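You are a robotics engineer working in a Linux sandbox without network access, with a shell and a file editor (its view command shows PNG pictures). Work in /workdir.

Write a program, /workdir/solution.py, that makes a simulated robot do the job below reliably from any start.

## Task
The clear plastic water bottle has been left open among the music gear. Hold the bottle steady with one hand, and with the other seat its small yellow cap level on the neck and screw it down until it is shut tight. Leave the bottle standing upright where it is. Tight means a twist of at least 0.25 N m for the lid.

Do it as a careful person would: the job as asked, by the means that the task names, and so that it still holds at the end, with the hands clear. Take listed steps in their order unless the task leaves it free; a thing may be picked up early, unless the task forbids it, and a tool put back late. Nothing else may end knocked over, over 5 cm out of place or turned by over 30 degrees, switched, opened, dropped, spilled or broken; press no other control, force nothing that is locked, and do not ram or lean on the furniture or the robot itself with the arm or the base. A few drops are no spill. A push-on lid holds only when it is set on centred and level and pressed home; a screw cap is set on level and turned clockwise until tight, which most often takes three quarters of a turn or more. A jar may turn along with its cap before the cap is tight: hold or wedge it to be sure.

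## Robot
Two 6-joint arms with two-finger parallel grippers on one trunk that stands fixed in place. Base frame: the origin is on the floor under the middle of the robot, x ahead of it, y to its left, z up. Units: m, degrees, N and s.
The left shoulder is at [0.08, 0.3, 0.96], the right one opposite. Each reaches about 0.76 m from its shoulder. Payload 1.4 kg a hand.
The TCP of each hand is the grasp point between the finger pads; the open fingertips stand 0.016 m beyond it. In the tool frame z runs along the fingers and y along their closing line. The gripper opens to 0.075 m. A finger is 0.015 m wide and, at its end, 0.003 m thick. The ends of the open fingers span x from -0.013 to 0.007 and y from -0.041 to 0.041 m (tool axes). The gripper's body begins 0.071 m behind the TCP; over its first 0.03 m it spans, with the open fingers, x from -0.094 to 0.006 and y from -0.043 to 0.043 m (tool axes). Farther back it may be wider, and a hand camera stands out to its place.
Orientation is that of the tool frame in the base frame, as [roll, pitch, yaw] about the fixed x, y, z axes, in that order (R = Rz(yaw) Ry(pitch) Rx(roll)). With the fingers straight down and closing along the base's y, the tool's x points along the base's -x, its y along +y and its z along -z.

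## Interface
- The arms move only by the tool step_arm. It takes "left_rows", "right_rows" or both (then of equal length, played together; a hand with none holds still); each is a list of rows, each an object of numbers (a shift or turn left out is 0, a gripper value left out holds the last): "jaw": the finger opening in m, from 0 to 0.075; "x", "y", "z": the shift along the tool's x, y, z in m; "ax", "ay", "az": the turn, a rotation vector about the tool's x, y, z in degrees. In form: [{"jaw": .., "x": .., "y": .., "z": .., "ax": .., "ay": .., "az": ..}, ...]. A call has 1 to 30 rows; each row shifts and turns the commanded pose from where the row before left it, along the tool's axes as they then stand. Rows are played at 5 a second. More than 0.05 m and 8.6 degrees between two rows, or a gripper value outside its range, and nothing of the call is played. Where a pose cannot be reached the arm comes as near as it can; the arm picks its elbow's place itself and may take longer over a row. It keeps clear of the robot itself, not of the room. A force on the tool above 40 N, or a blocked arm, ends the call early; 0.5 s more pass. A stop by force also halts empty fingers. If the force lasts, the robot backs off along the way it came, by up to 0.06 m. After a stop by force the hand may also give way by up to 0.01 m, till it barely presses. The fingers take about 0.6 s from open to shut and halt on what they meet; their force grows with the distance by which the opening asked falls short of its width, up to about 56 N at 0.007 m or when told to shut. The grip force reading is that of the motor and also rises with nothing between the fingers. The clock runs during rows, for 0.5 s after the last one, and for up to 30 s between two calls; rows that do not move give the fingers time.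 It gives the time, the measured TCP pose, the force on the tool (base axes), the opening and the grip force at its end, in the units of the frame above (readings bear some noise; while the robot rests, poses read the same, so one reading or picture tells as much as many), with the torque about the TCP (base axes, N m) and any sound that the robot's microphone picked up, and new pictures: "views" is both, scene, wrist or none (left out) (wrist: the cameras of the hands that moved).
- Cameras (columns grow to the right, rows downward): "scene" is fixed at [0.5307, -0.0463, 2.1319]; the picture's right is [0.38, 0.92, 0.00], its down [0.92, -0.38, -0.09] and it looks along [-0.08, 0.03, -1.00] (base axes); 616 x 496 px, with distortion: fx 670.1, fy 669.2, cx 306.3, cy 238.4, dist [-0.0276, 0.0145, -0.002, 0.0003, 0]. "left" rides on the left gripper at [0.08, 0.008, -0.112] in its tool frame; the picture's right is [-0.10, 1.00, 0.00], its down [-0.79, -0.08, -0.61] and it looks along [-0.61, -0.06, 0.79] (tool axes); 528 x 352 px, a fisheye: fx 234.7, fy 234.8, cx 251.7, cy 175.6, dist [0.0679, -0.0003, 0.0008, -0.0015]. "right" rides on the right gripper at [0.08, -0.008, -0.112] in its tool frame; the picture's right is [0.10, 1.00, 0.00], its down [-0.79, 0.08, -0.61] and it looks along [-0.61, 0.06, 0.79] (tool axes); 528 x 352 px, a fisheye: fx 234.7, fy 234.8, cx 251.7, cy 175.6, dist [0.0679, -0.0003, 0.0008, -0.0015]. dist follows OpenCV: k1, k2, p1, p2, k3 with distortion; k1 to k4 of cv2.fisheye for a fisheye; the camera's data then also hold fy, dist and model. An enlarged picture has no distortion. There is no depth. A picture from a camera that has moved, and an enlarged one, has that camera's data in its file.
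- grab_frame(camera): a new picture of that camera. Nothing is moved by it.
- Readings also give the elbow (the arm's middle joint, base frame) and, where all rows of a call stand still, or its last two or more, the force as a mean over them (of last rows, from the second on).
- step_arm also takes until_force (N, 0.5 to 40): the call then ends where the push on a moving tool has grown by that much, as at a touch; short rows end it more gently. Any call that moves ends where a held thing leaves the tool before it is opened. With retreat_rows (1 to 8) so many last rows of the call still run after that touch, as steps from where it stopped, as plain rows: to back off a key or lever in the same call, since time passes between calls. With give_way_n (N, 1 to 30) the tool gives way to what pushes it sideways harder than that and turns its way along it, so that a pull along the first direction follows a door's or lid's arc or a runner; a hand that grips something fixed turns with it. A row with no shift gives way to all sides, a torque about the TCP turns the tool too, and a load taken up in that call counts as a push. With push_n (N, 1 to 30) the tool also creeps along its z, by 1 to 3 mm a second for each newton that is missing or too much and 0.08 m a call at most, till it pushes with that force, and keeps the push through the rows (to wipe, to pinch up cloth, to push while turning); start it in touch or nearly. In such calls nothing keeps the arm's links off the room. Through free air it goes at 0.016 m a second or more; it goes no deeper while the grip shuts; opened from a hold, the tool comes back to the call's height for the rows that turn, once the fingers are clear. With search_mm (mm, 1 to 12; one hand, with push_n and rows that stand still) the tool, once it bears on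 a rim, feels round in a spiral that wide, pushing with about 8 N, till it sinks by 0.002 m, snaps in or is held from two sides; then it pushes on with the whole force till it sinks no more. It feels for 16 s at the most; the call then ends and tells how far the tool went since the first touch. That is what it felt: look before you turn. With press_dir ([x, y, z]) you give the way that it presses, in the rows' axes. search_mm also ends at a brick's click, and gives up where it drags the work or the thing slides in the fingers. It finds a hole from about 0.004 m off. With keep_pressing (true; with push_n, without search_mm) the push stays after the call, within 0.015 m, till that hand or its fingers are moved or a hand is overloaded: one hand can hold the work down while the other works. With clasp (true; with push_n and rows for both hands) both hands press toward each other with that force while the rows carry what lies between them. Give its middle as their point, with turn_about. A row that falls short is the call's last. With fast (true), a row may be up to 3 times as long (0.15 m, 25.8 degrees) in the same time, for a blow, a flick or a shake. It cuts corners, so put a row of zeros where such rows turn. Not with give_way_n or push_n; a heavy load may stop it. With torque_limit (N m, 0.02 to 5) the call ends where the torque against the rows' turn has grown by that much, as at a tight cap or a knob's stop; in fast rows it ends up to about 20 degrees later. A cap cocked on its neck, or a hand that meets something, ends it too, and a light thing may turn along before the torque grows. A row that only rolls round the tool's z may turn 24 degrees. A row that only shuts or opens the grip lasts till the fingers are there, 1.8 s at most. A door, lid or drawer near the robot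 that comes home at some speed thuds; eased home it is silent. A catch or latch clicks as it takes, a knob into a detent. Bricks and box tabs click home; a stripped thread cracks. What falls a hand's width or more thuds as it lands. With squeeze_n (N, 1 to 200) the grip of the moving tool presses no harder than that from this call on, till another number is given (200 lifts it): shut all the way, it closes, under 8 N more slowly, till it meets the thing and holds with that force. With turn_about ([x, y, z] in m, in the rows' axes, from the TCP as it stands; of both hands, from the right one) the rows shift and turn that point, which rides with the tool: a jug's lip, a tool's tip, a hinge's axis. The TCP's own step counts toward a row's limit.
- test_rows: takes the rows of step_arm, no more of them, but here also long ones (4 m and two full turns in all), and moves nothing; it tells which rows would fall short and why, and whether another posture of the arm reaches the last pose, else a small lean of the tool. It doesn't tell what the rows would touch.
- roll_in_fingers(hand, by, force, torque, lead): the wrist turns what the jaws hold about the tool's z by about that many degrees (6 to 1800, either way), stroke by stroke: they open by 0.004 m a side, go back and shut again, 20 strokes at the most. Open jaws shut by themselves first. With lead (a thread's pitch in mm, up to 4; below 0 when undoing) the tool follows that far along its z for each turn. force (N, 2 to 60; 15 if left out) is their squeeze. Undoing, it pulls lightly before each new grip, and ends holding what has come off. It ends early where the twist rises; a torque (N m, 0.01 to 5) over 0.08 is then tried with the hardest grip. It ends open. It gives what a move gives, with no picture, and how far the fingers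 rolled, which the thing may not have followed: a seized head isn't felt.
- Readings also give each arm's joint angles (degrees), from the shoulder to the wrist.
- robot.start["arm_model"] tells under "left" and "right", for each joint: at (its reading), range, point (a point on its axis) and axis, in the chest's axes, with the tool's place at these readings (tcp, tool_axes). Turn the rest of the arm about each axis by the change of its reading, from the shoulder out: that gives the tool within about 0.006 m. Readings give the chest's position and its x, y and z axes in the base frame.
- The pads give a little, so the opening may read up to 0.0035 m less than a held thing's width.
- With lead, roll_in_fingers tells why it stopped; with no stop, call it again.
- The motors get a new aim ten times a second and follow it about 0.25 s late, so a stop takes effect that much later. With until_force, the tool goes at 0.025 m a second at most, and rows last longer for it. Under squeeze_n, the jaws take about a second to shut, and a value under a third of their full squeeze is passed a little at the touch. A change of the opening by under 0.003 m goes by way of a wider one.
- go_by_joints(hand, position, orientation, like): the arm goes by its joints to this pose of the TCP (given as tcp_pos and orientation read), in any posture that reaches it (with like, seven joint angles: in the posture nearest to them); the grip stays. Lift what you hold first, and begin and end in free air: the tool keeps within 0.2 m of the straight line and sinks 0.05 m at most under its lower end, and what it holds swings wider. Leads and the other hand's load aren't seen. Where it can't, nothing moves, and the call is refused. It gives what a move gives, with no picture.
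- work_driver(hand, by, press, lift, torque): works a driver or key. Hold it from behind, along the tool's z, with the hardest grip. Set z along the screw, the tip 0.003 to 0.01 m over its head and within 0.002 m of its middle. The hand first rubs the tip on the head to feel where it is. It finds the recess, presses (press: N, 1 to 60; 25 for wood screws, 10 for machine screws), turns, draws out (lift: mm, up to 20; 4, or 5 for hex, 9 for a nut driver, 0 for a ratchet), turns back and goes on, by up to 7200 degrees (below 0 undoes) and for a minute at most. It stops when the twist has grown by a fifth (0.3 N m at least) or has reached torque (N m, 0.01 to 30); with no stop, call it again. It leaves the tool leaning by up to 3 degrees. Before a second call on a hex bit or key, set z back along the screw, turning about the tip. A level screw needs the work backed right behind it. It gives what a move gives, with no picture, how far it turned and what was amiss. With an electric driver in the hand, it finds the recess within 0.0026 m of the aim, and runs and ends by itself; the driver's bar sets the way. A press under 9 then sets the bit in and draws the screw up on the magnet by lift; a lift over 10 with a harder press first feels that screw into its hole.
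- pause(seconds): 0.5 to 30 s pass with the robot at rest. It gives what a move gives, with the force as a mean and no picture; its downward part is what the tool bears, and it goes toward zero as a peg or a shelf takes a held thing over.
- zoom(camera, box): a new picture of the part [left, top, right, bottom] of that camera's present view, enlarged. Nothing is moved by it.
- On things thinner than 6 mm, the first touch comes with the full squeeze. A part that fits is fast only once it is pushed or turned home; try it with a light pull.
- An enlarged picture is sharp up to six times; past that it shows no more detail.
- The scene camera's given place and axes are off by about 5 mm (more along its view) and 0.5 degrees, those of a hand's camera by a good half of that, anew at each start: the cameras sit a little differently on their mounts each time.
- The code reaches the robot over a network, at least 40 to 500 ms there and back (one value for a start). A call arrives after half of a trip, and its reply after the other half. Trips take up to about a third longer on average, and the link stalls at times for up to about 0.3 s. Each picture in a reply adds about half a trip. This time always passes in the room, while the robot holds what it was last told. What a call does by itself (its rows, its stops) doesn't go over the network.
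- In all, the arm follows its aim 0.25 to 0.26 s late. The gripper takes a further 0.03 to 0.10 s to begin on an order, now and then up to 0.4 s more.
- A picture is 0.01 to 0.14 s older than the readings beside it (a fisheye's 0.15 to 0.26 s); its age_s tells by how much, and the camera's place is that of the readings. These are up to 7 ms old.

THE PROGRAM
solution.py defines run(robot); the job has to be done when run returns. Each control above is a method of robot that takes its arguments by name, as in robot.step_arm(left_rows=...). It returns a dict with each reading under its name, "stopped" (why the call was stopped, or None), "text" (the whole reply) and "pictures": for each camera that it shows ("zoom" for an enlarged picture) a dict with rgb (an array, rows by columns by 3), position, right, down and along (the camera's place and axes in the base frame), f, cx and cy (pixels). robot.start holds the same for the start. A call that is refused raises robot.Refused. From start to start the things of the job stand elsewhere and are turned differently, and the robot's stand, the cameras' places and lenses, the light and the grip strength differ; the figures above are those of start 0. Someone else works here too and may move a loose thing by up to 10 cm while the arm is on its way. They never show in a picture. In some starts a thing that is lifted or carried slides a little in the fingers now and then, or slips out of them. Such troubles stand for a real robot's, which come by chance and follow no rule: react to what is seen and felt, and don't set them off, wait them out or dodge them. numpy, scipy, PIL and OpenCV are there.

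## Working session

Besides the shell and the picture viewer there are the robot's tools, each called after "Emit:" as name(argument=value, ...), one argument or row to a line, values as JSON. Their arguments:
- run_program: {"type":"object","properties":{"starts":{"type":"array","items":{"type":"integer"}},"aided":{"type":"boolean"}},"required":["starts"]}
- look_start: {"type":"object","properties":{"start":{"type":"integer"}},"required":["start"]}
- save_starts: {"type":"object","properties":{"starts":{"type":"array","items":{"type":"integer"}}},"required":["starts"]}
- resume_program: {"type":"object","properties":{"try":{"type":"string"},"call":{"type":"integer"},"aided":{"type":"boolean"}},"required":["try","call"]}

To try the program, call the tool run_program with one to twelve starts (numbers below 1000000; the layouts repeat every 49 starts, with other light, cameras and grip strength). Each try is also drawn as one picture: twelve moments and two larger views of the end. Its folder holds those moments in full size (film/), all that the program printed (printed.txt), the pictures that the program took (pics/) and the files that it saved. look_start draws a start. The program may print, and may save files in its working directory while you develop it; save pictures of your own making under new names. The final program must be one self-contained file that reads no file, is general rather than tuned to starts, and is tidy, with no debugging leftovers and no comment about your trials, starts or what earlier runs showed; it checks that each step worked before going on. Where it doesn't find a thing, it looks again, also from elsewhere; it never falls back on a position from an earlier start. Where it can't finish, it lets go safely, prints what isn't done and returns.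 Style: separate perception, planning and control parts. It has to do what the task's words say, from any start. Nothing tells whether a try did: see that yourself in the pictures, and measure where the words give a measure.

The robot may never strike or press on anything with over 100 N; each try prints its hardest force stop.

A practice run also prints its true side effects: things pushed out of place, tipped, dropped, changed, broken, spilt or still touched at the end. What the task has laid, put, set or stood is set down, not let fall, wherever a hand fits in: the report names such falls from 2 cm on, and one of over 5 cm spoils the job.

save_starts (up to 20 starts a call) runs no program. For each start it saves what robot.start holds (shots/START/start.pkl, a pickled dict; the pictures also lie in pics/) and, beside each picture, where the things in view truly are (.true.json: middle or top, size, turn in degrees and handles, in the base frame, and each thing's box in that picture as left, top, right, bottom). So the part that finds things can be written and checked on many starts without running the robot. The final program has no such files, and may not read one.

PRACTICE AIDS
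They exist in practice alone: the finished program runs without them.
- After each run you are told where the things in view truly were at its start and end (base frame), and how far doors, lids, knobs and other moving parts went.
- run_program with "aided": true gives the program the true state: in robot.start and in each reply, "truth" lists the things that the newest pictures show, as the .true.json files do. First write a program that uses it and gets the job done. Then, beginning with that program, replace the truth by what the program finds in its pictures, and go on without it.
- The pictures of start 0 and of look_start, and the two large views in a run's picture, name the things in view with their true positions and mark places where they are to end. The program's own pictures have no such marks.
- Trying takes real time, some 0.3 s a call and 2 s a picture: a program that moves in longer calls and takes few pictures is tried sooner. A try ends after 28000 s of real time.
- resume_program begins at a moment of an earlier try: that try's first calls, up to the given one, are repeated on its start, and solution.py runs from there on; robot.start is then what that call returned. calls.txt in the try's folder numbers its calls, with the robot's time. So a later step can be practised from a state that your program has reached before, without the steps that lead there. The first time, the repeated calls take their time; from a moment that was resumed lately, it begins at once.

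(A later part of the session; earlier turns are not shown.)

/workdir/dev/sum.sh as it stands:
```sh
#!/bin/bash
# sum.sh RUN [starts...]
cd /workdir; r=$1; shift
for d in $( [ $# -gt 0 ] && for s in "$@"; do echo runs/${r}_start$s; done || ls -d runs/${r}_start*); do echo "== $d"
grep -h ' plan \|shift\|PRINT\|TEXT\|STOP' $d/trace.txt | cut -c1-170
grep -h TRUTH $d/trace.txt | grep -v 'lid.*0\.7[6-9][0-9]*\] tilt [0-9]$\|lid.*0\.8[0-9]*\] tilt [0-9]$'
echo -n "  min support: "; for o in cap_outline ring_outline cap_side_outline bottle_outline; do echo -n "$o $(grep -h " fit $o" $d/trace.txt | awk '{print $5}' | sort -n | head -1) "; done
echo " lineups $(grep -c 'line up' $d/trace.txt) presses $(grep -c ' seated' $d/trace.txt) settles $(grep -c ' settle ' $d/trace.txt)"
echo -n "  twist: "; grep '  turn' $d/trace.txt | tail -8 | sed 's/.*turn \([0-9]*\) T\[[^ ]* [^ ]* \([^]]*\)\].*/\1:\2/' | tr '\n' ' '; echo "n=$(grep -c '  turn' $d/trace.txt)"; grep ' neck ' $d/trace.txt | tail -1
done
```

Emit:
run_program(
  starts=[34,35,36,37,38,40,43,44,48,23,25,26],
  aided=true,
)

```text
start 34: the program ran to its end; ended at 226 s after 185 calls; force stops 0; side effects: none; picture: runs/048_start34/film.png
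truly, at the start (base frame, m): water bottle middle [0.479, 0.049, 0.856], turned 57.0 degrees; tape record key middle [0.514, 0.412, 0.793], slid to -0.0 (shut 0.0, open 0.002); tape play key middle [0.537, 0.39, 0.793], slid to -0.0 (shut 0.0, open 0.002); tape rewind key middle [0.559, 0.367, 0.793], slid to -0.0 (shut 0.0, open 0.002); tape stop key middle [0.582, 0.344, 0.793], slid to -0.0 (shut 0.0, open 0.002); cassette middle [0.424, 0.509, 0.756], turned -37.0 degrees; tape recorder lid middle [0.606, 0.436, 0.807], turned to -0.0 degrees (shut 0.0, open 100.0); tape recorder middle [0.622, 0.453, 0.778], turned -45.0 degrees; cassette middle [0.491, 0.576, 0.756], turned -46.0 degrees; velvet record brush middle [0.7, 0.233, 0.763], turned -35.0 degrees; sponge middle [0.301, 0.612, 0.766]; marker pen middle [0.732, 0.371, 0.759], turned 40.0 degrees; top desk drawers desk drawer middle [0.495, 0.255, 0.504], slid to 0.0 (shut 0.0, open 0.385); cassette middle [0.559, 0.643, 0.756], turned -55.0 degrees; rechargeable battery middle [0.34, 0.681, 0.757], turned -5.0 degrees; lid middle [0.686, 0.021, 0.756], turned -45.0 degrees
truly, at the end (base frame, m): water bottle middle [0.48, 0.046, 0.856], turned 52.0 degrees; lid middle [0.48, 0.046, 0.96], turned 79.0 degrees; tape record key middle [0.514, 0.412, 0.793], slid to -0.0 (shut 0.0, open 0.002); tape play key middle [0.537, 0.39, 0.793], slid to -0.0 (shut 0.0, open 0.002); tape rewind key middle [0.559, 0.367, 0.793], slid to -0.0 (shut 0.0, open 0.002); tape stop key middle [0.582, 0.344, 0.793], slid to -0.0 (shut 0.0, open 0.002); tape recorder lid middle [0.606, 0.436, 0.807], turned to -0.0 degrees (shut 0.0, open 100.0); cassette middle [0.424, 0.509, 0.756], turned -37.0 degrees; tape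 recorder middle [0.622, 0.453, 0.778], turned -45.0 degrees
truly, parts that move: tape record key slides from 0 (shut) to 2 (open) mm: -0 at the start, -0 to -0 on the way, -0 at the end; tape play key slides from 0 (shut) to 2 (open) mm: -0 at the start, -0 to -0 on the way, -0 at the end; tape rewind key slides from 0 (shut) to 2 (open) mm: -0 at the start, -0 to -0 on the way, -0 at the end; tape stop key slides from 0 (shut) to 2 (open) mm: -0 at the start, -0 to -0 on the way, -0 at the end; tape recorder lid turns from 0 (shut) to 100 (open) degrees: -0 at the start, -0 to -0 on the way, -0 at the end; top desk drawers desk drawer slides from 0 (shut) to 385 (open) mm: 0 at the start, 0 to 0 on the way, 0 at the end; speed switch slides from 0 (shut) to 30 (open) mm: 0 at the start, 0 to 0 on the way, 0 at the end; platter turns from 0 (shut) to 360 (open) degrees: -0 at the start, -0 to -0 on the way, -0 at the end
The cap is screwed on tight.
The bottle stands free.
calls 185 clock 226.0

start 35: the program ran to its end; ended at 301 s after 243 calls; force stops 0; side effects: none; picture: runs/048_start35/film.png
truly, at the start (base frame, m): water bottle middle [0.594, 0.059, 0.856], turned -143.0 degrees; tape record key middle [0.479, 0.377, 0.793], slid to -0.0 (shut 0.0, open 0.002); tape play key middle [0.501, 0.354, 0.793], slid to -0.0 (shut 0.0, open 0.002); tape rewind key middle [0.524, 0.332, 0.793], slid to -0.0 (shut 0.0, open 0.002); tape stop key middle [0.547, 0.309, 0.793], slid to -0.0 (shut 0.0, open 0.002); tape recorder lid middle [0.57, 0.401, 0.807], turned to -0.0 degrees (shut 0.0, open 100.0); cassette middle [0.389, 0.474, 0.756], turned -37.0 degrees; tape recorder middle [0.587, 0.417, 0.778], turned -45.0 degrees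; cassette middle [0.456, 0.541, 0.756], turned -46.0 degrees; velvet record brush middle [0.665, 0.198, 0.763], turned -35.0 degrees; marker pen middle [0.696, 0.336, 0.759], turned 40.0 degrees; sponge middle [0.265, 0.576, 0.766]; cassette middle [0.523, 0.608, 0.756], turned -55.0 degrees; rechargeable battery middle [0.304, 0.645, 0.757], turned -5.0 degrees; top desk drawers desk drawer middle [0.46, 0.22, 0.504], slid to 0.0 (shut 0.0, open 0.385); lid middle [0.651, -0.014, 0.756], turned -45.0 degrees
truly, at the end (base frame, m): water bottle middle [0.594, 0.062, 0.856], turned -150.0 degrees; lid middle [0.594, 0.062, 0.96], turned 25.0 degrees; tape record key middle [0.479, 0.377, 0.793], slid to -0.0 (shut 0.0, open 0.002); tape play key middle [0.501, 0.354, 0.793], slid to -0.0 (shut 0.0, open 0.002); tape rewind key middle [0.524, 0.332, 0.793], slid to -0.0 (shut 0.0, open 0.002); tape stop key middle [0.547, 0.309, 0.793], slid to -0.0 (shut 0.0, open 0.002); tape recorder lid middle [0.57, 0.401, 0.807], turned to -0.0 degrees (shut 0.0, open 100.0); cassette middle [0.389, 0.474, 0.756], turned -37.0 degrees; tape recorder middle [0.587, 0.417, 0.778], turned -45.0 degrees; velvet record brush middle [0.665, 0.198, 0.763], turned -35.0 degrees; cassette middle [0.456, 0.541, 0.756], turned -46.0 degrees
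truly, parts that move: tape record key slides from 0 (shut) to 2 (open) mm: -0 at the start, -0 to -0 on the way, -0 at the end; tape play key slides from 0 (shut) to 2 (open) mm: -0 at the start, -0 to -0 on the way, -0 at the end; tape rewind key slides from 0 (shut) to 2 (open) mm: -0 at the start, -0 to -0 on the way, -0 at the end; tape stop key slides from 0 (shut) to 2 (open) mm: -0 at the start, -0 to -0 on the way, -0 at the end; tape recorder lid turns from 0 (shut) to 100 (open) degrees: -0 at the start, -0 to -0 on the way, -0 at the end; top desk drawers desk drawer slides from 0 (shut) to 385 (open) mm: 0 at the start, 0 to 0 on the way, 0 at the end; speed switch slides from 0 (shut) to 30 (open) mm: 0 at the start, 0 to 0 on the way, 0 at the end; record player start key slides from 0 (shut) to 2 (open) mm: -0 at the start, -0 to -0 on the way, -0 at the end
The cap is screwed on tight.
The bottle stands free.
calls 243 clock 300.3

start 36: the program ran to its end; ended at 258 s after 215 calls; force stops 0; side effects: none; picture: runs/048_start36/film.png
truly, at the start (base frame, m): water bottle middle [0.562, -0.033, 0.856], turned -109.0 degrees; tape rewind key middle [0.524, 0.402, 0.793], slid to -0.0 (shut 0.0, open 0.002); tape play key middle [0.501, 0.425, 0.793], slid to -0.0 (shut 0.0, open 0.002); tape stop key middle [0.547, 0.38, 0.793], slid to -0.0 (shut 0.0, open 0.002); tape record key middle [0.479, 0.448, 0.793], slid to -0.0 (shut 0.0, open 0.002); tape recorder lid middle [0.57, 0.471, 0.807], turned to -0.0 degrees (shut 0.0, open 100.0); cassette middle [0.389, 0.544, 0.756], turned -37.0 degrees; tape recorder middle [0.587, 0.488, 0.778], turned -45.0 degrees; velvet record brush middle [0.665, 0.269, 0.763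], turned -35.0 degrees; marker pen middle [0.696, 0.407, 0.759], turned 40.0 degrees; cassette middle [0.456, 0.612, 0.756], turned -46.0 degrees; lid middle [0.651, 0.057, 0.756], turned -45.0 degrees; top desk drawers desk drawer middle [0.46, 0.29, 0.504], slid to 0.0 (shut 0.0, open 0.385); sponge middle [0.265, 0.647, 0.766]; cassette middle [0.523, 0.679, 0.756], turned -55.0 degrees
truly, at the end (base frame, m): water bottle middle [0.564, -0.035, 0.856], turned -117.0 degrees; lid middle [0.564, -0.035, 0.96], turned 47.0 degrees; tape play key middle [0.501, 0.425, 0.793], slid to -0.0 (shut 0.0, open 0.002); tape record key middle [0.479, 0.448, 0.793], slid to -0.0 (shut 0.0, open 0.002); tape recorder lid middle [0.57, 0.471, 0.807], turned to -0.0 degrees (shut 0.0, open 100.0); cassette middle [0.389, 0.544, 0.756], turned -37.0 degrees; velvet record brush middle [0.665, 0.269, 0.763], turned -35.0 degrees; tape recorder middle [0.587, 0.488, 0.778], turned -45.0 degrees
truly, parts that move: tape rewind key slides from 0 (shut) to 2 (open) mm: -0 at the start, -0 to -0 on the way, -0 at the end; tape play key slides from 0 (shut) to 2 (open) mm: -0 at the start, -0 to -0 on the way, -0 at the end; tape stop key slides from 0 (shut) to 2 (open) mm: -0 at the start, -0 to -0 on the way, -0 at the end; tape record key slides from 0 (shut) to 2 (open) mm: -0 at the start, -0 to -0 on the way, -0 at the end; tape recorder lid turns from 0 (shut) to 100 (open) degrees: -0 at the start, -0 to -0 on the way, -0 at the end; top desk drawers desk drawer slides from 0 (shut) to 385 (open) mm: 0 at the start, 0 to 0 on the way, 0 at the end; platter turns from 0 (shut) to 360 (open) degrees: -0 at the start, -0 to -0 on the way, -0 at the end; record player volume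 knob turns from -140 (shut) to 140 (open) degrees: -140 at the start, -140 to -140 on the way, -140 at the end
The cap is screwed on tight.
The bottle stands free.
calls 215 clock 257.9

start 37: the program ran to its end; ended at 264 s after 202 calls; force stops 0; side effects: none; picture: runs/048_start37/film.png
truly, at the start (base frame, m): water bottle middle [0.579, -0.112, 0.856], turned 42.0 degrees; tape record key middle [0.479, 0.377, 0.793], slid to -0.0 (shut 0.0, open 0.002); tape play key middle [0.501, 0.354, 0.793], slid to -0.0 (shut 0.0, open 0.002); tape rewind key middle [0.524, 0.332, 0.793], slid to -0.0 (shut 0.0, open 0.002); tape stop key middle [0.547, 0.309, 0.793], slid to -0.0 (shut 0.0, open 0.002); tape recorder lid middle [0.57, 0.401, 0.807], turned to -0.0 degrees (shut 0.0, open 100.0); cassette middle [0.389, 0.474, 0.756], turned -37.0 degrees; tape recorder middle [0.587, 0.417, 0.778], turned -45.0 degrees; cassette middle [0.456, 0.541, 0.756], turned -46.0 degrees; velvet record brush middle [0.665, 0.198, 0.763], turned -35.0 degrees; sponge middle [0.265, 0.576, 0.766]; marker pen middle [0.696, 0.336, 0.759], turned 40.0 degrees; cassette middle [0.523, 0.608, 0.756], turned -55.0 degrees; rechargeable battery middle [0.304, 0.645, 0.757], turned -5.0 degrees; top desk drawers desk drawer middle [0.46, 0.22, 0.504], slid to 0.0 (shut 0.0, open 0.385); lid middle [0.651, -0.014, 0.756], turned -45.0 degrees
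truly, at the end (base frame, m): water bottle middle [0.575, -0.117, 0.856], turned 41.0 degrees; lid middle [0.575, -0.117, 0.96], turned 111.0 degrees; tape record key middle [0.479, 0.377, 0.793], slid to -0.0 (shut 0.0, open 0.002); tape play key middle [0.501, 0.354, 0.793], slid to -0.0 (shut 0.0, open 0.002); tape rewind key middle [0.524, 0.332, 0.793], slid to -0.0 (shut 0.0, open 0.002); tape stop key middle [0.547, 0.309, 0.793], slid to -0.0 (shut 0.0, open 0.002); tape recorder lid middle [0.57, 0.401, 0.807], turned to -0.0 degrees (shut 0.0, open 100.0); cassette middle [0.389, 0.474, 0.756], turned -37.0 degrees; tape recorder middle [0.587, 0.417, 0.778], turned -45.0 degrees; velvet record brush middle [0.665, 0.198, 0.763], turned -35.0 degrees; cassette middle [0.456, 0.541, 0.756], turned -46.0 degrees
truly, parts that move: tape record key slides from 0 (shut) to 2 (open) mm: -0 at the start, -0 to -0 on the way, -0 at the end; tape play key slides from 0 (shut) to 2 (open) mm: -0 at the start, -0 to -0 on the way, -0 at the end; tape rewind key slides from 0 (shut) to 2 (open) mm: -0 at the start, -0 to -0 on the way, -0 at the end; tape stop key slides from 0 (shut) to 2 (open) mm: -0 at the start, -0 to -0 on the way, -0 at the end; tape recorder lid turns from 0 (shut) to 100 (open) degrees: -0 at the start, -0 to -0 on the way, -0 at the end; top desk drawers desk drawer slides from 0 (shut) to 385 (open) mm: 0 at the start, 0 to 0 on the way, 0 at the end; speed switch slides from 0 (shut) to 30 (open) mm: 0 at the start, 0 to 0 on the way, 0 at the end; platter turns from 0 (shut) to 360 (open) degrees: -0 at the start, -0 to -0 on the way, -0 at the end
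The cap is screwed on tight.
The bottle stands free.
calls 202 clock 263.7

start 38: the program ran to its end; ended at 299 s after 187 calls; force stops 0; side effects: none; picture: runs/048_start38/film.png
truly, at the start (base frame, m): water bottle middle [0.503, 0.026, 0.856], turned 45.0 degrees; tape play key middle [0.466, 0.39, 0.793], slid to -0.0 (shut 0.0, open 0.002); tape rewind key middle [0.489, 0.367, 0.793], slid to -0.0 (shut 0.0, open 0.002); tape record key middle [0.443, 0.412, 0.793], slid to -0.0 (shut 0.0, open 0.002); tape stop key middle [0.511, 0.344, 0.793], slid to -0.0 (shut 0.0, open 0.002); tape recorder lid middle [0.535, 0.436, 0.807], turned to -0.0 degrees (shut 0.0, open 100.0); tape recorder middle [0.552, 0.453, 0.778], turned -45.0 degrees; cassette middle [0.354, 0.509, 0.756], turned -37.0 degrees; velvet record brush middle [0.629, 0.233, 0.763], turned -35.0 degrees; marker pen middle [0.661, 0.371, 0.759], turned 40.0 degrees; cassette middle [0.421, 0.576, 0.756], turned -46.0 degrees; sponge middle [0.23, 0.612, 0.766]; lid middle [0.615, 0.021, 0.756], turned -45.0 degrees; cassette middle [0.488, 0.643, 0.756], turned -55.0 degrees; top desk drawers desk drawer middle [0.425, 0.255, 0.504], slid to 0.0 (shut 0.0, open 0.385)
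truly, at the end (base frame, m): water bottle middle [0.504, 0.027, 0.856], turned 46.0 degrees; lid middle [0.504, 0.027, 0.96], turned 53.0 degrees; tape rewind key middle [0.489, 0.367, 0.793], slid to -0.0 (shut 0.0, open 0.002); tape play key middle [0.466, 0.39, 0.793], slid to -0.0 (shut 0.0, open 0.002); tape stop key middle [0.511, 0.344, 0.793], slid to -0.0 (shut 0.0, open 0.002); tape record key middle [0.443, 0.412, 0.793], slid to -0.0 (shut 0.0, open 0.002); tape recorder lid middle [0.535, 0.436, 0.807], turned to -0.0 degrees (shut 0.0, open 100.0); cassette middle [0.354, 0.509, 0.756], turned -37.0 degrees; velvet record brush middle [0.629, 0.233, 0.763], turned -35.0 degrees; tape recorder middle [0.552, 0.453, 0.778], turned -45.0 degrees
truly, parts that move: tape play key slides from 0 (shut) to 2 (open) mm: -0 at the start, -0 to -0 on the way, -0 at the end; tape rewind key slides from 0 (shut) to 2 (open) mm: -0 at the start, -0 to -0 on the way, -0 at the end; tape record key slides from 0 (shut) to 2 (open) mm: -0 at the start, -0 to -0 on the way, -0 at the end; tape stop key slides from 0 (shut) to 2 (open) mm: -0 at the start, -0 to -0 on the way, -0 at the end; tape recorder lid turns from 0 (shut) to 100 (open) degrees: -0 at the start, -0 to -0 on the way, -0 at the end; top desk drawers desk drawer slides from 0 (shut) to 385 (open) mm: 0 at the start, 0 to 0 on the way, 0 at the end; record player start key slides from 0 (shut) to 2 (open) mm: -0 at the start, -0 to -0 on the way, -0 at the end; record player volume knob turns from -140 (shut) to 140 (open) degrees: -140 at the start, -140 to -140 on the way, -140 at the end
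The cap is screwed on tight.
The bottle stands free.
calls 187 clock 298.1

start 40: the program ran to its end; ended at 297 s after 244 calls; force stops 0; side effects: none; picture: runs/048_start40/film.png
truly, at the start (base frame, m): water bottle middle [0.497, -0.046, 0.856], turned -106.0 degrees; tape record key middle [0.443, 0.342, 0.793], slid to -0.0 (shut 0.0, open 0.002); tape play key middle [0.466, 0.319, 0.793], slid to -0.0 (shut 0.0, open 0.002); tape rewind key middle [0.489, 0.296, 0.793], slid to -0.0 (shut 0.0, open 0.002); tape stop key middle [0.511, 0.274, 0.793], slid to -0.0 (shut 0.0, open 0.002); tape recorder lid middle [0.535, 0.365, 0.807], turned to -0.0 degrees (shut 0.0, open 100.0); cassette middle [0.354, 0.438, 0.756], turned -37.0 degrees; tape recorder middle [0.552, 0.382, 0.778], turned -45.0 degrees; cassette middle [0.421, 0.506, 0.756], turned -46.0 degrees; marker pen middle [0.661, 0.301, 0.759], turned 40.0 degrees; velvet record brush middle [0.629, 0.163, 0.763], turned -35.0 degrees; cassette middle [0.488, 0.573, 0.756], turned -55.0 degrees; sponge middle [0.23, 0.541, 0.766]; lid middle [0.615, -0.049, 0.756], turned -45.0 degrees; rechargeable battery middle [0.269, 0.61, 0.757], turned -5.0 degrees; rechargeable battery middle [0.289, 0.656, 0.757], turned -35.0 degrees
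truly, at the end (base frame, m): water bottle middle [0.498, -0.045, 0.856], turned -105.0 degrees; lid middle [0.498, -0.045, 0.96], turned 46.0 degrees; tape record key middle [0.443, 0.342, 0.793], slid to -0.0 (shut 0.0, open 0.002); tape play key middle [0.466, 0.319, 0.793], slid to -0.0 (shut 0.0, open 0.002); tape rewind key middle [0.489, 0.296, 0.793], slid to -0.0 (shut 0.0, open 0.002); tape stop key middle [0.511, 0.274, 0.793], slid to -0.0 (shut 0.0, open 0.002); tape recorder lid middle [0.535, 0.365, 0.807], turned to -0.0 degrees (shut 0.0, open 100.0); cassette middle [0.354, 0.438, 0.756], turned -37.0 degrees; tape recorder middle [0.552, 0.382, 0.778], turned -45.0 degrees; cassette middle [0.421, 0.506, 0.756], turned -46.0 degrees; velvet record brush middle [0.629, 0.163, 0.763], turned -35.0 degrees; marker pen middle [0.661, 0.301, 0.759], turned 40.0 degrees; sponge middle [0.23, 0.541, 0.766]
truly, parts that move: tape record key slides from 0 (shut) to 2 (open) mm: -0 at the start, -0 to -0 on the way, -0 at the end; tape play key slides from 0 (shut) to 2 (open) mm: -0 at the start, -0 to -0 on the way, -0 at the end; tape rewind key slides from 0 (shut) to 2 (open) mm: -0 at the start, -0 to -0 on the way, -0 at the end; tape stop key slides from 0 (shut) to 2 (open) mm: -0 at the start, -0 to -0 on the way, -0 at the end; tape recorder lid turns from 0 (shut) to 100 (open) degrees: -0 at the start, -0 to -0 on the way, -0 at the end; speed switch slides from 0 (shut) to 30 (open) mm: 0 at the start, 0 to 0 on the way, 0 at the end; record player start key slides from 0 (shut) to 2 (open) mm: -0 at the start, -0 to -0 on the way, -0 at the end; record player volume knob turns from -140 (shut) to 140 (open) degrees: -140 at the start, -140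 to -140 on the way, -140 at the end
The cap is screwed on tight.
The bottle stands free.
calls 244 clock 297.0

start 43: the program ran to its end; ended at 279 s after 190 calls; force stops 0; side effects: none; picture: runs/048_start43/film.png
truly, at the start (base frame, m): water bottle middle [0.528, -0.064, 0.856], turned 28.0 degrees; tape record key middle [0.479, 0.377, 0.793], slid to -0.0 (shut 0.0, open 0.002); tape play key middle [0.501, 0.354, 0.793], slid to -0.0 (shut 0.0, open 0.002); tape rewind key middle [0.524, 0.332, 0.793], slid to -0.0 (shut 0.0, open 0.002); tape stop key middle [0.547, 0.309, 0.793], slid to -0.0 (shut 0.0, open 0.002); tape recorder lid middle [0.57, 0.401, 0.807], turned to -0.0 degrees (shut 0.0, open 100.0); cassette middle [0.389, 0.474, 0.756], turned -37.0 degrees; tape recorder middle [0.587, 0.417, 0.778], turned -45.0 degrees; cassette middle [0.456, 0.541, 0.756], turned -46.0 degrees; velvet record brush middle [0.665, 0.198, 0.763], turned -35.0 degrees; marker pen middle [0.696, 0.336, 0.759], turned 40.0 degrees; sponge middle [0.265, 0.576, 0.766]; cassette middle [0.523, 0.608, 0.756], turned -55.0 degrees; rechargeable battery middle [0.304, 0.645, 0.757], turned -5.0 degrees; top desk drawers desk drawer middle [0.46, 0.22, 0.504], slid to 0.0 (shut 0.0, open 0.385); lid middle [0.651, -0.014, 0.756], turned -45.0 degrees
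truly, at the end (base frame, m): water bottle middle [0.531, -0.065, 0.856], turned 28.0 degrees; lid middle [0.531, -0.065, 0.96], turned 65.0 degrees; tape record key middle [0.479, 0.377, 0.793], slid to -0.0 (shut 0.0, open 0.002); tape play key middle [0.501, 0.354, 0.793], slid to -0.0 (shut 0.0, open 0.002); tape rewind key middle [0.524, 0.332, 0.793], slid to -0.0 (shut 0.0, open 0.002); tape stop key middle [0.547, 0.309, 0.793], slid to -0.0 (shut 0.0, open 0.002); tape recorder lid middle [0.57, 0.401, 0.807], turned to -0.0 degrees (shut 0.0, open 100.0); cassette middle [0.389, 0.474, 0.756], turned -37.0 degrees; tape recorder middle [0.587, 0.417, 0.778], turned -45.0 degrees; velvet record brush middle [0.665, 0.198, 0.763], turned -35.0 degrees; cassette middle [0.456, 0.541, 0.756], turned -46.0 degrees
truly, parts that move: tape record key slides from 0 (shut) to 2 (open) mm: -0 at the start, -0 to -0 on the way, -0 at the end; tape play key slides from 0 (shut) to 2 (open) mm: -0 at the start, -0 to -0 on the way, -0 at the end; tape rewind key slides from 0 (shut) to 2 (open) mm: -0 at the start, -0 to -0 on the way, -0 at the end; tape stop key slides from 0 (shut) to 2 (open) mm: -0 at the start, -0 to -0 on the way, -0 at the end; tape recorder lid turns from 0 (shut) to 100 (open) degrees: -0 at the start, -0 to -0 on the way, -0 at the end; top desk drawers desk drawer slides from 0 (shut) to 385 (open) mm: 0 at the start, 0 to 0 on the way, 0 at the end; platter turns from 0 (shut) to 360 (open) degrees: -0 at the start, -0 to -0 on the way, -0 at the end; tonearm turns from 14 (shut) to -2 (open) degrees: 13.9 at the start, 13.9 to 13.9 on the way, 13.9 at the end
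The cap is screwed on tight.
The bottle stands free.
calls 190 clock 278.4

start 44: the program ran to its end; ended at 198 s after 172 calls; force stops 0; side effects: none; picture: runs/048_start44/film.png
truly, at the start (base frame, m): water bottle middle [0.459, -0.004, 0.856], turned 136.0 degrees; tape record key middle [0.479, 0.306, 0.793], slid to -0.0 (shut 0.0, open 0.002); tape play key middle [0.501, 0.284, 0.793], slid to -0.0 (shut 0.0, open 0.002); tape rewind key middle [0.524, 0.261, 0.793], slid to -0.0 (shut 0.0, open 0.002); cassette middle [0.389, 0.403, 0.756], turned -37.0 degrees; tape stop key middle [0.547, 0.238, 0.793], slid to -0.0 (shut 0.0, open 0.002); tape recorder lid middle [0.57, 0.33, 0.807], turned to -0.0 degrees (shut 0.0, open 100.0); cassette middle [0.456, 0.47, 0.756], turned -46.0 degrees; tape recorder middle [0.587, 0.346, 0.778], turned -45.0 degrees; sponge middle [0.265, 0.506, 0.766]; cassette middle [0.523, 0.537, 0.756], turned -55.0 degrees; rechargeable battery middle [0.304, 0.575, 0.757], turned -5.0 degrees; marker pen middle [0.696, 0.265, 0.759], turned 40.0 degrees; velvet record brush middle [0.665, 0.127, 0.763], turned -35.0 degrees; rechargeable battery middle [0.324, 0.621, 0.757], turned -35.0 degrees; lid middle [0.651, -0.085, 0.756], turned -45.0 degrees
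truly, at the end (base frame, m): water bottle middle [0.459, -0.005, 0.856], turned 134.0 degrees; lid middle [0.459, -0.005, 0.96], turned 95.0 degrees; tape record key middle [0.479, 0.306, 0.793], slid to -0.0 (shut 0.0, open 0.002); tape play key middle [0.501, 0.284, 0.793], slid to -0.0 (shut 0.0, open 0.002); tape rewind key middle [0.524, 0.261, 0.793], slid to -0.0 (shut 0.0, open 0.002); tape stop key middle [0.547, 0.238, 0.793], slid to -0.0 (shut 0.0, open 0.002); tape recorder lid middle [0.57, 0.33, 0.807], turned to -0.0 degrees (shut 0.0, open 100.0); cassette middle [0.389, 0.403, 0.756], turned -37.0 degrees; tape recorder middle [0.587, 0.346, 0.778], turned -45.0 degrees; cassette middle [0.456, 0.47, 0.756], turned -46.0 degrees; sponge middle [0.265, 0.506, 0.766]
truly, parts that move: tape record key slides from 0 (shut) to 2 (open) mm: -0 at the start, -0 to -0 on the way, -0 at the end; tape play key slides from 0 (shut) to 2 (open) mm: -0 at the start, -0 to -0 on the way, -0 at the end; tape rewind key slides from 0 (shut) to 2 (open) mm: -0 at the start, -0 to -0 on the way, -0 at the end; tape stop key slides from 0 (shut) to 2 (open) mm: -0 at the start, -0 to -0 on the way, -0 at the end; tape recorder lid turns from 0 (shut) to 100 (open) degrees: -0 at the start, -0 to -0 on the way, -0 at the end; speed switch slides from 0 (shut) to 30 (open) mm: 0 at the start, 0 to 0 on the way, 0 at the end; record player start key slides from 0 (shut) to 2 (open) mm: -0 at the start, -0 to -0 on the way, -0 at the end; platter turns from 0 (shut) to 360 (open) degrees: -0 at the start, -0 to -0 on the way, -0 at the end
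The cap is screwed on tight.
The bottle stands free.
calls 172 clock 197.9

start 48: the program ran to its end; ended at 281 s after 200 calls; force stops 0; side effects: none; picture: runs/048_start48/film.png
truly, at the start (base frame, m): water bottle middle [0.563, 0.037, 0.856], turned 128.0 degrees; tape record key middle [0.514, 0.342, 0.793], slid to -0.0 (shut 0.0, open 0.002); tape play key middle [0.537, 0.319, 0.793], slid to -0.0 (shut 0.0, open 0.002); tape rewind key middle [0.559, 0.296, 0.793], slid to -0.0 (shut 0.0, open 0.002); cassette middle [0.424, 0.438, 0.756], turned -37.0 degrees; tape stop key middle [0.582, 0.274, 0.793], slid to -0.0 (shut 0.0, open 0.002); tape recorder lid middle [0.606, 0.365, 0.807], turned to -0.0 degrees (shut 0.0, open 100.0); cassette middle [0.491, 0.506, 0.756], turned -46.0 degrees; tape recorder middle [0.622, 0.382, 0.778], turned -45.0 degrees; sponge middle [0.301, 0.541, 0.766]; rechargeable battery middle [0.34, 0.61, 0.757], turned -5.0 degrees; cassette middle [0.559, 0.573, 0.756], turned -55.0 degrees; velvet record brush middle [0.7, 0.163, 0.763], turned -35.0 degrees; marker pen middle [0.732, 0.301, 0.759], turned 40.0 degrees; rechargeable battery middle [0.36, 0.656, 0.757], turned -35.0 degrees; lid middle [0.686, -0.049, 0.756], turned -45.0 degrees
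truly, at the end (base frame, m): water bottle middle [0.564, 0.038, 0.856], turned 127.0 degrees; lid middle [0.564, 0.038, 0.96], turned 86.0 degrees; tape record key middle [0.514, 0.342, 0.793], slid to -0.0 (shut 0.0, open 0.002); tape play key middle [0.537, 0.319, 0.793], slid to -0.0 (shut 0.0, open 0.002); tape rewind key middle [0.559, 0.296, 0.793], slid to -0.0 (shut 0.0, open 0.002); tape stop key middle [0.582, 0.274, 0.793], slid to -0.0 (shut 0.0, open 0.002); cassette middle [0.424, 0.438, 0.756], turned -37.0 degrees; tape recorder lid middle [0.606, 0.365, 0.807], turned to -0.0 degrees (shut 0.0, open 100.0); tape recorder middle [0.622, 0.382, 0.778], turned -45.0 degrees; sponge middle [0.301, 0.541, 0.766]; cassette middle [0.491, 0.506, 0.756], turned -46.0 degrees
truly, parts that move: tape record key slides from 0 (shut) to 2 (open) mm: -0 at the start, -0 to -0 on the way, -0 at the end; tape play key slides from 0 (shut) to 2 (open) mm: -0 at the start, -0 to -0 on the way, -0 at the end; tape rewind key slides from 0 (shut) to 2 (open) mm: -0 at the start, -0 to -0 on the way, -0 at the end; tape stop key slides from 0 (shut) to 2 (open) mm: -0 at the start, -0 to -0 on the way, -0 at the end; tape recorder lid turns from 0 (shut) to 100 (open) degrees: -0 at the start, -0 to -0 on the way, -0 at the end; record player volume knob turns from -140 (shut) to 140 (open) degrees: -140 at the start, -140 to -140 on the way, -140 at the end; platter turns from 0 (shut) to 360 (open) degrees: -0 at the start, -0 to -0 on the way, -0 at the end; tonearm turns from 14 (shut) to -2 (open) degrees: 13.9 at the start, 13.9 to 13.9 on the way, 13.9 at the end
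The cap is screwed on tight.
The bottle stands free.
calls 200 clock 280.8

start 23: the program ran to its end; ended at 274 s after 210 calls; force stops 0; side effects: none; picture: runs/048_start23/film.png
truly, at the start (base frame, m): water bottle middle [0.469, -0.095, 0.856], turned 153.0 degrees; tape record key middle [0.443, 0.342, 0.793], slid to -0.0 (shut 0.0, open 0.002); tape play key middle [0.466, 0.319, 0.793], slid to -0.0 (shut 0.0, open 0.002); tape rewind key middle [0.489, 0.296, 0.793], slid to -0.0 (shut 0.0, open 0.002); tape stop key middle [0.511, 0.274, 0.793], slid to -0.0 (shut 0.0, open 0.002); tape recorder lid middle [0.535, 0.365, 0.807], turned to -0.0 degrees (shut 0.0, open 100.0); cassette middle [0.354, 0.438, 0.756], turned -37.0 degrees; tape recorder middle [0.552, 0.382, 0.778], turned -45.0 degrees; cassette middle [0.421, 0.506, 0.756], turned -46.0 degrees; marker pen middle [0.661, 0.301, 0.759], turned 40.0 degrees; velvet record brush middle [0.629, 0.163, 0.763], turned -35.0 degrees; cassette middle [0.488, 0.573, 0.756], turned -55.0 degrees; sponge middle [0.23, 0.541, 0.766]; rechargeable battery middle [0.269, 0.61, 0.757], turned -5.0 degrees; lid middle [0.615, -0.049, 0.756], turned -45.0 degrees; rechargeable battery middle [0.289, 0.656, 0.757], turned -35.0 degrees
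truly, at the end (base frame, m): water bottle middle [0.47, -0.097, 0.856], turned 153.0 degrees; lid middle [0.47, -0.097, 0.96], turned 63.0 degrees; tape record key middle [0.443, 0.342, 0.793], slid to -0.0 (shut 0.0, open 0.002); tape play key middle [0.466, 0.319, 0.793], slid to -0.0 (shut 0.0, open 0.002); tape rewind key middle [0.489, 0.296, 0.793], slid to -0.0 (shut 0.0, open 0.002); tape stop key middle [0.511, 0.274, 0.793], slid to -0.0 (shut 0.0, open 0.002); tape recorder lid middle [0.535, 0.365, 0.807], turned to -0.0 degrees (shut 0.0, open 100.0); cassette middle [0.354, 0.438, 0.756], turned -37.0 degrees; tape recorder middle [0.552, 0.382, 0.778], turned -45.0 degrees; cassette middle [0.421, 0.506, 0.756], turned -46.0 degrees; velvet record brush middle [0.629, 0.163, 0.763], turned -35.0 degrees; marker pen middle [0.661, 0.301, 0.759], turned 40.0 degrees; sponge middle [0.23, 0.541, 0.766]
truly, parts that move: tape record key slides from 0 (shut) to 2 (open) mm: -0 at the start, -0 to -0 on the way, -0 at the end; tape play key slides from 0 (shut) to 2 (open) mm: -0 at the start, -0 to -0 on the way, -0 at the end; tape rewind key slides from 0 (shut) to 2 (open) mm: -0 at the start, -0 to -0 on the way, -0 at the end; tape stop key slides from 0 (shut) to 2 (open) mm: -0 at the start, -0 to -0 on the way, -0 at the end; tape recorder lid turns from 0 (shut) to 100 (open) degrees: -0 at the start, -0 to -0 on the way, -0 at the end; speed switch slides from 0 (shut) to 30 (open) mm: 0 at the start, 0 to 0 on the way, 0 at the end; platter turns from 0 (shut) to 360 (open) degrees: -0 at the start, -0 to -0 on the way, -0 at the end; record player start key slides from 0 (shut) to 2 (open) mm: -0 at the start, -0 to -0 on the way, -0 at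 the end
The cap is screwed on tight.
The bottle stands free.
calls 210 clock 273.9

start 25: the program ran to its end; ended at 284 s after 184 calls; force stops 0; side effects: none; picture: runs/048_start25/film.png
truly, at the start (base frame, m): water bottle middle [0.532, -0.01, 0.856], turned -52.0 degrees; tape record key middle [0.479, 0.306, 0.793], slid to -0.0 (shut 0.0, open 0.002); tape play key middle [0.501, 0.284, 0.793], slid to -0.0 (shut 0.0, open 0.002); tape rewind key middle [0.524, 0.261, 0.793], slid to -0.0 (shut 0.0, open 0.002); cassette middle [0.389, 0.403, 0.756], turned -37.0 degrees; tape stop key middle [0.547, 0.238, 0.793], slid to -0.0 (shut 0.0, open 0.002); tape recorder lid middle [0.57, 0.33, 0.807], turned to -0.0 degrees (shut 0.0, open 100.0); cassette middle [0.456, 0.47, 0.756], turned -46.0 degrees; tape recorder middle [0.587, 0.346, 0.778], turned -45.0 degrees; sponge middle [0.265, 0.506, 0.766]; cassette middle [0.523, 0.537, 0.756], turned -55.0 degrees; rechargeable battery middle [0.304, 0.575, 0.757], turned -5.0 degrees; marker pen middle [0.696, 0.265, 0.759], turned 40.0 degrees; velvet record brush middle [0.665, 0.127, 0.763], turned -35.0 degrees; lid middle [0.651, -0.085, 0.756], turned -45.0 degrees; rechargeable battery middle [0.324, 0.621, 0.757], turned -35.0 degrees
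truly, at the end (base frame, m): water bottle middle [0.532, -0.011, 0.856], turned -53.0 degrees; lid middle [0.532, -0.011, 0.96], turned 106.0 degrees; tape record key middle [0.479, 0.306, 0.793], slid to -0.0 (shut 0.0, open 0.002); tape play key middle [0.501, 0.284, 0.793], slid to -0.0 (shut 0.0, open 0.002); tape rewind key middle [0.524, 0.261, 0.793], slid to -0.0 (shut 0.0, open 0.002); tape stop key middle [0.547, 0.238, 0.793], slid to -0.0 (shut 0.0, open 0.002); tape recorder lid middle [0.57, 0.33, 0.807], turned to -0.0 degrees (shut 0.0, open 100.0); cassette middle [0.389, 0.403, 0.756], turned -37.0 degrees; tape recorder middle [0.587, 0.346, 0.778], turned -45.0 degrees; cassette middle [0.456, 0.47, 0.756], turned -46.0 degrees; sponge middle [0.265, 0.506, 0.766]
truly, parts that move: tape record key slides from 0 (shut) to 2 (open) mm: -0 at the start, -0 to -0 on the way, -0 at the end; tape play key slides from 0 (shut) to 2 (open) mm: -0 at the start, -0 to -0 on the way, -0 at the end; tape rewind key slides from 0 (shut) to 2 (open) mm: -0 at the start, -0 to -0 on the way, -0 at the end; tape stop key slides from 0 (shut) to 2 (open) mm: -0 at the start, -0 to -0 on the way, -0 at the end; tape recorder lid turns from 0 (shut) to 100 (open) degrees: -0 at the start, -0 to -0 on the way, -0 at the end; speed switch slides from 0 (shut) to 30 (open) mm: 0 at the start, 0 to 0 on the way, 0 at the end; record player volume knob turns from -140 (shut) to 140 (open) degrees: -140 at the start, -140 to -140 on the way, -140 at the end; platter turns from 0 (shut) to 360 (open) degrees: -0 at the start, -0 to -0 on the way, -0 at the end
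The cap is screwed on tight.
The bottle stands free.
calls 184 clock 283.5

start 26: the program ran to its end; ended at 381 s after 251 calls; force stops 0; side effects: none; picture: runs/048_start26/film.png
truly, at the start (base frame, m): water bottle middle [0.548, -0.04, 0.856], turned 53.0 degrees; tape play key middle [0.537, 0.39, 0.793], slid to -0.0 (shut 0.0, open 0.002); tape rewind key middle [0.559, 0.367, 0.793], slid to -0.0 (shut 0.0, open 0.002); tape stop key middle [0.582, 0.344, 0.793], slid to -0.0 (shut 0.0, open 0.002); cassette middle [0.424, 0.509, 0.756], turned -37.0 degrees; tape recorder lid middle [0.606, 0.436, 0.807], turned to -0.0 degrees (shut 0.0, open 100.0); tape recorder middle [0.622, 0.453, 0.778], turned -45.0 degrees; cassette middle [0.491, 0.576, 0.756], turned -46.0 degrees; velvet record brush middle [0.7, 0.233, 0.763], turned -35.0 degrees; sponge middle [0.301, 0.612, 0.766]; marker pen middle [0.732, 0.371, 0.759], turned 40.0 degrees; top desk drawers desk drawer middle [0.495, 0.255, 0.504], slid to 0.0 (shut 0.0, open 0.385); cassette middle [0.559, 0.643, 0.756], turned -55.0 degrees; rechargeable battery middle [0.34, 0.681, 0.757], turned -5.0 degrees; lid middle [0.686, 0.021, 0.756], turned -45.0 degrees; rechargeable battery middle [0.36, 0.727, 0.757], turned -35.0 degrees
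truly, at the end (base frame, m): water bottle middle [0.549, -0.041, 0.856], turned 47.0 degrees; lid middle [0.549, -0.041, 0.96], turned 49.0 degrees; tape rewind key middle [0.559, 0.367, 0.793], slid to -0.0 (shut 0.0, open 0.002); tape stop key middle [0.582, 0.344, 0.793], slid to -0.0 (shut 0.0, open 0.002); tape recorder lid middle [0.606, 0.436, 0.807], turned to -0.0 degrees (shut 0.0, open 100.0); cassette middle [0.424, 0.509, 0.756], turned -37.0 degrees
truly, parts that move: tape play key slides from 0 (shut) to 2 (open) mm: -0 at the start, -0 to -0 on the way, -0 at the end; tape rewind key slides from 0 (shut) to 2 (open) mm: -0 at the start, -0 to -0 on the way, -0 at the end; tape stop key slides from 0 (shut) to 2 (open) mm: -0 at the start, -0 to -0 on the way, -0 at the end; tape recorder lid turns from 0 (shut) to 100 (open) degrees: -0 at the start, -0 to -0 on the way, -0 at the end; top desk drawers desk drawer slides from 0 (shut) to 385 (open) mm: 0 at the start, 0 to 0 on the way, 0 at the end; speed switch slides from 0 (shut) to 30 (open) mm: 0 at the start, 0 to 0 on the way, 0 at the end; platter turns from 0 (shut) to 360 (open) degrees: -0 at the start, -0 to -0 on the way, -0 at the end; record player start key slides from 0 (shut) to 2 (open) mm: -0 at the start, -0 to -0 on the way, -0 at the end
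The cap is screwed on tight.
The bottle stands free.
calls 251 clock 379.9
```

```bash
cd /workdir; dev/sum.sh 048 | grep -v 'PRINT The '
```

```text
== runs/048_start23
 18  18.8 plan 0.046 Pinch(left az-31 l54 b0 s-1)
  min support: cap_outline 0.842 ring_outline 0.822 cap_side_outline 0.628 bottle_outline 0.708  lineups 4 presses 3 settles 7
  twist: 16:0.10 23:0.11 31:0.12 39:0.18 47:0.28 54:0.47 62:0.50 70:0.68 n=36
198 252.3 neck [-0.1 0.3 204.1] [-0.7 0.2] h [8.5 -2.4 14.3] | w[471 -96 857] y153 t1 l[472 -94 960] y63 t1
== runs/048_start25
 17  20.5 plan 0.036 Pinch(right az19 l54 b0 s-1)
  min support: cap_outline 0.967 ring_outline 0.831 cap_side_outline 0.716 bottle_outline 0.737  lineups 3 presses 2 settles 0
  twist: 16:0.03 23:0.10 31:0.09 39:0.18 47:0.29 54:0.38 62:0.53 70:0.77 n=36
172 258.6 neck [1.7 0.3 203.7] [-0.5 -0.7] h [9.3 -0.6 14.9] | w[531 -10 857] y-53 t1 l[530 -8 960] y105 t1
== runs/048_start26
 16  20.8 plan 0.035 Pinch(left az-24 l54 b0 s-1)
  min support: cap_outline 0.850 ring_outline 0.708 cap_side_outline 0.681 bottle_outline 0.768  lineups 6 presses 4 settles 14
  twist: 39:0.11 47:0.12 54:0.21 62:0.36 70:0.42 8:0.51 16:0.57 23:0.75 n=38
239 356.9 neck [1.7 -1.2 203.7] [-0.8 -0.1] h [10.0 -0.0 14.5] | w[550 -39 857] y46 t1 l[551 -37 960] y48 t1
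== runs/048_start34
 16  17.6 plan 0.026 Pinch(left az-40 l54 b0 s-1)
  min support: cap_outline 0.825 ring_outline 0.800 cap_side_outline 0.585 bottle_outline 0.756  lineups 2 presses 1 settles 6
  twist: 23:0.13 31:0.09 39:0.19 47:0.29 54:0.38 62:0.51 70:0.60 8:0.64 n=37
173 207.5 neck [2.6 -0.5 203.5] [-0.4 0.6] h [8.9 0.9 16.1] | w[482 51 857] y52 t3 l[484 55 961] y79 t3
== runs/048_start35
 39  31.0 plan 0.016 Pinch(right az56 l54 b0 s-1)
  min support: cap_outline 0.731 ring_outline 0.784 cap_side_outline 0.738 bottle_outline 0.735  lineups 1 presses 1 settles 23
  twist: 22:0.06 30:0.07 37:0.24 45:0.31 52:0.42 60:0.53 8:0.38 16:0.66 n=39
231 281.1 neck [0.5 1.4 203.8] [-0.1 0.5] h [9.8 -0.7 16.7] | w[593 63 857] y-150 t1 l[593 64 960] y25 t1
== runs/048_start36
 17  16.8 plan 0.033 Pinch(left az-22 l54 b0 s-1)
  min support: cap_outline 0.850 ring_outline 0.786 cap_side_outline 0.669 bottle_outline 0.640  lineups 4 presses 3 settles 0
  twist: 47:0.14 54:0.17 62:0.30 70:0.30 8:0.41 16:0.54 23:0.59 31:0.71 n=39
203 239.2 neck [2.3 -2.3 204.0] [-0.2 0.6] h [11.6 -0.1 11.9] | w[566 -33 857] y-118 t1 l[566 -30 960] y46 t1
== runs/048_start37
 16  17.4 plan 0.029 Pinch(right az-14 l54 b0 s-1)
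  min support: cap_outline 0.880 ring_outline 0.627 cap_side_outline 0.751 bottle_outline 0.711  lineups 3 presses 3 settles 9
  twist: 16:0.11 23:0.14 31:0.08 39:0.15 47:0.24 54:0.36 62:0.54 70:0.82 n=36
190 240.6 neck [2.4 0.5 203.8] [-0.2 -0.4] h [8.1 -0.1 14.0] | w[575 -116 857] y41 t0 l[575 -116 960] y110 t0
== runs/048_start38
 16  21.1 plan 0.027 Pinch(right az74 l54 b0 s-1)
  min support: cap_outline 0.868 ring_outline 0.748 cap_side_outline 0.707 bottle_outline 0.759  lineups 2 presses 1 settles 5
  twist: 23:0.07 31:0.07 39:0.22 47:0.25 54:0.41 62:0.54 70:0.58 8:0.70 n=37
175 274.8 neck [0.1 0.5 203.9] [-0.4 -0.3] h [9.1 0.4 15.5] | w[504 27 857] y46 t0 l[503 27 960] y52 t0
== runs/048_start40
 17  18.0 plan 0.030 Pinch(right az75 l54 b0 s-1)
  min support: cap_outline 0.832 ring_outline 0.748 cap_side_outline 0.731 bottle_outline 0.832  lineups 5 presses 4 settles 7
  twist: 16:0.09 23:0.10 31:0.07 39:0.22 47:0.26 54:0.43 62:0.55 70:0.73 n=36
232 275.9 neck [0.2 -0.1 203.9] [-0.6 -0.2] h [8.3 -0.8 14.4] | w[498 -44 857] y-105 t1 l[499 -43 960] y46 t1
== runs/048_start43
 16  19.5 plan 0.031 Pinch(left az-39 l54 b0 s-1)
  min support: cap_outline 0.800 ring_outline 0.757 cap_side_outline 0.616 bottle_outline 0.756  lineups 2 presses 2 settles 5
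  twist: 38:0.11 45:0.09 52:0.10 60:0.23 68:0.35 8:0.37 15:0.49 22:0.71 n=38
178 255.6 neck [3.6 -3.0 204.5] [-1.5 0.5] h [6.6 -0.0 17.4] | w[531 -65 857] y28 t0 l[531 -64 960] y64 t0
== runs/048_start44
 22  20.7 plan 0.077 Pinch(right az20 l54 b0 s-1)
  min support: cap_outline 0.958 ring_outline 0.731 cap_side_outline 0.718 bottle_outline 0.764  lineups 2 presses 1 settles 3
  twist: 16:0.08 23:0.10 31:0.09 39:0.19 47:0.27 54:0.39 62:0.50 70:0.73 n=36
158 177.2 neck [1.9 0.2 203.8] [-1.5 -0.5] h [5.7 -0.2 14.1] | w[459 -1 857] y134 t2 l[459 3 961] y94 t2
== runs/048_start48
 16  18.9 plan 0.038 Pinch(right az21 l54 b0 s-1)
  min support: cap_outline 0.892 ring_outline 0.765 cap_side_outline 0.706 bottle_outline 0.837  lineups 2 presses 1 settles 18
  twist: 58:0.09 65:0.06 7:0.18 14:0.26 22:0.35 29:0.49 36:0.54 43:0.50 n=38
188 258.7 neck [1.3 1.2 204.3] [-1.8 -1.2] h [6.9 -0.3 12.3] | w[564 39 857] y127 t1 l[563 41 960] y86 t1
```

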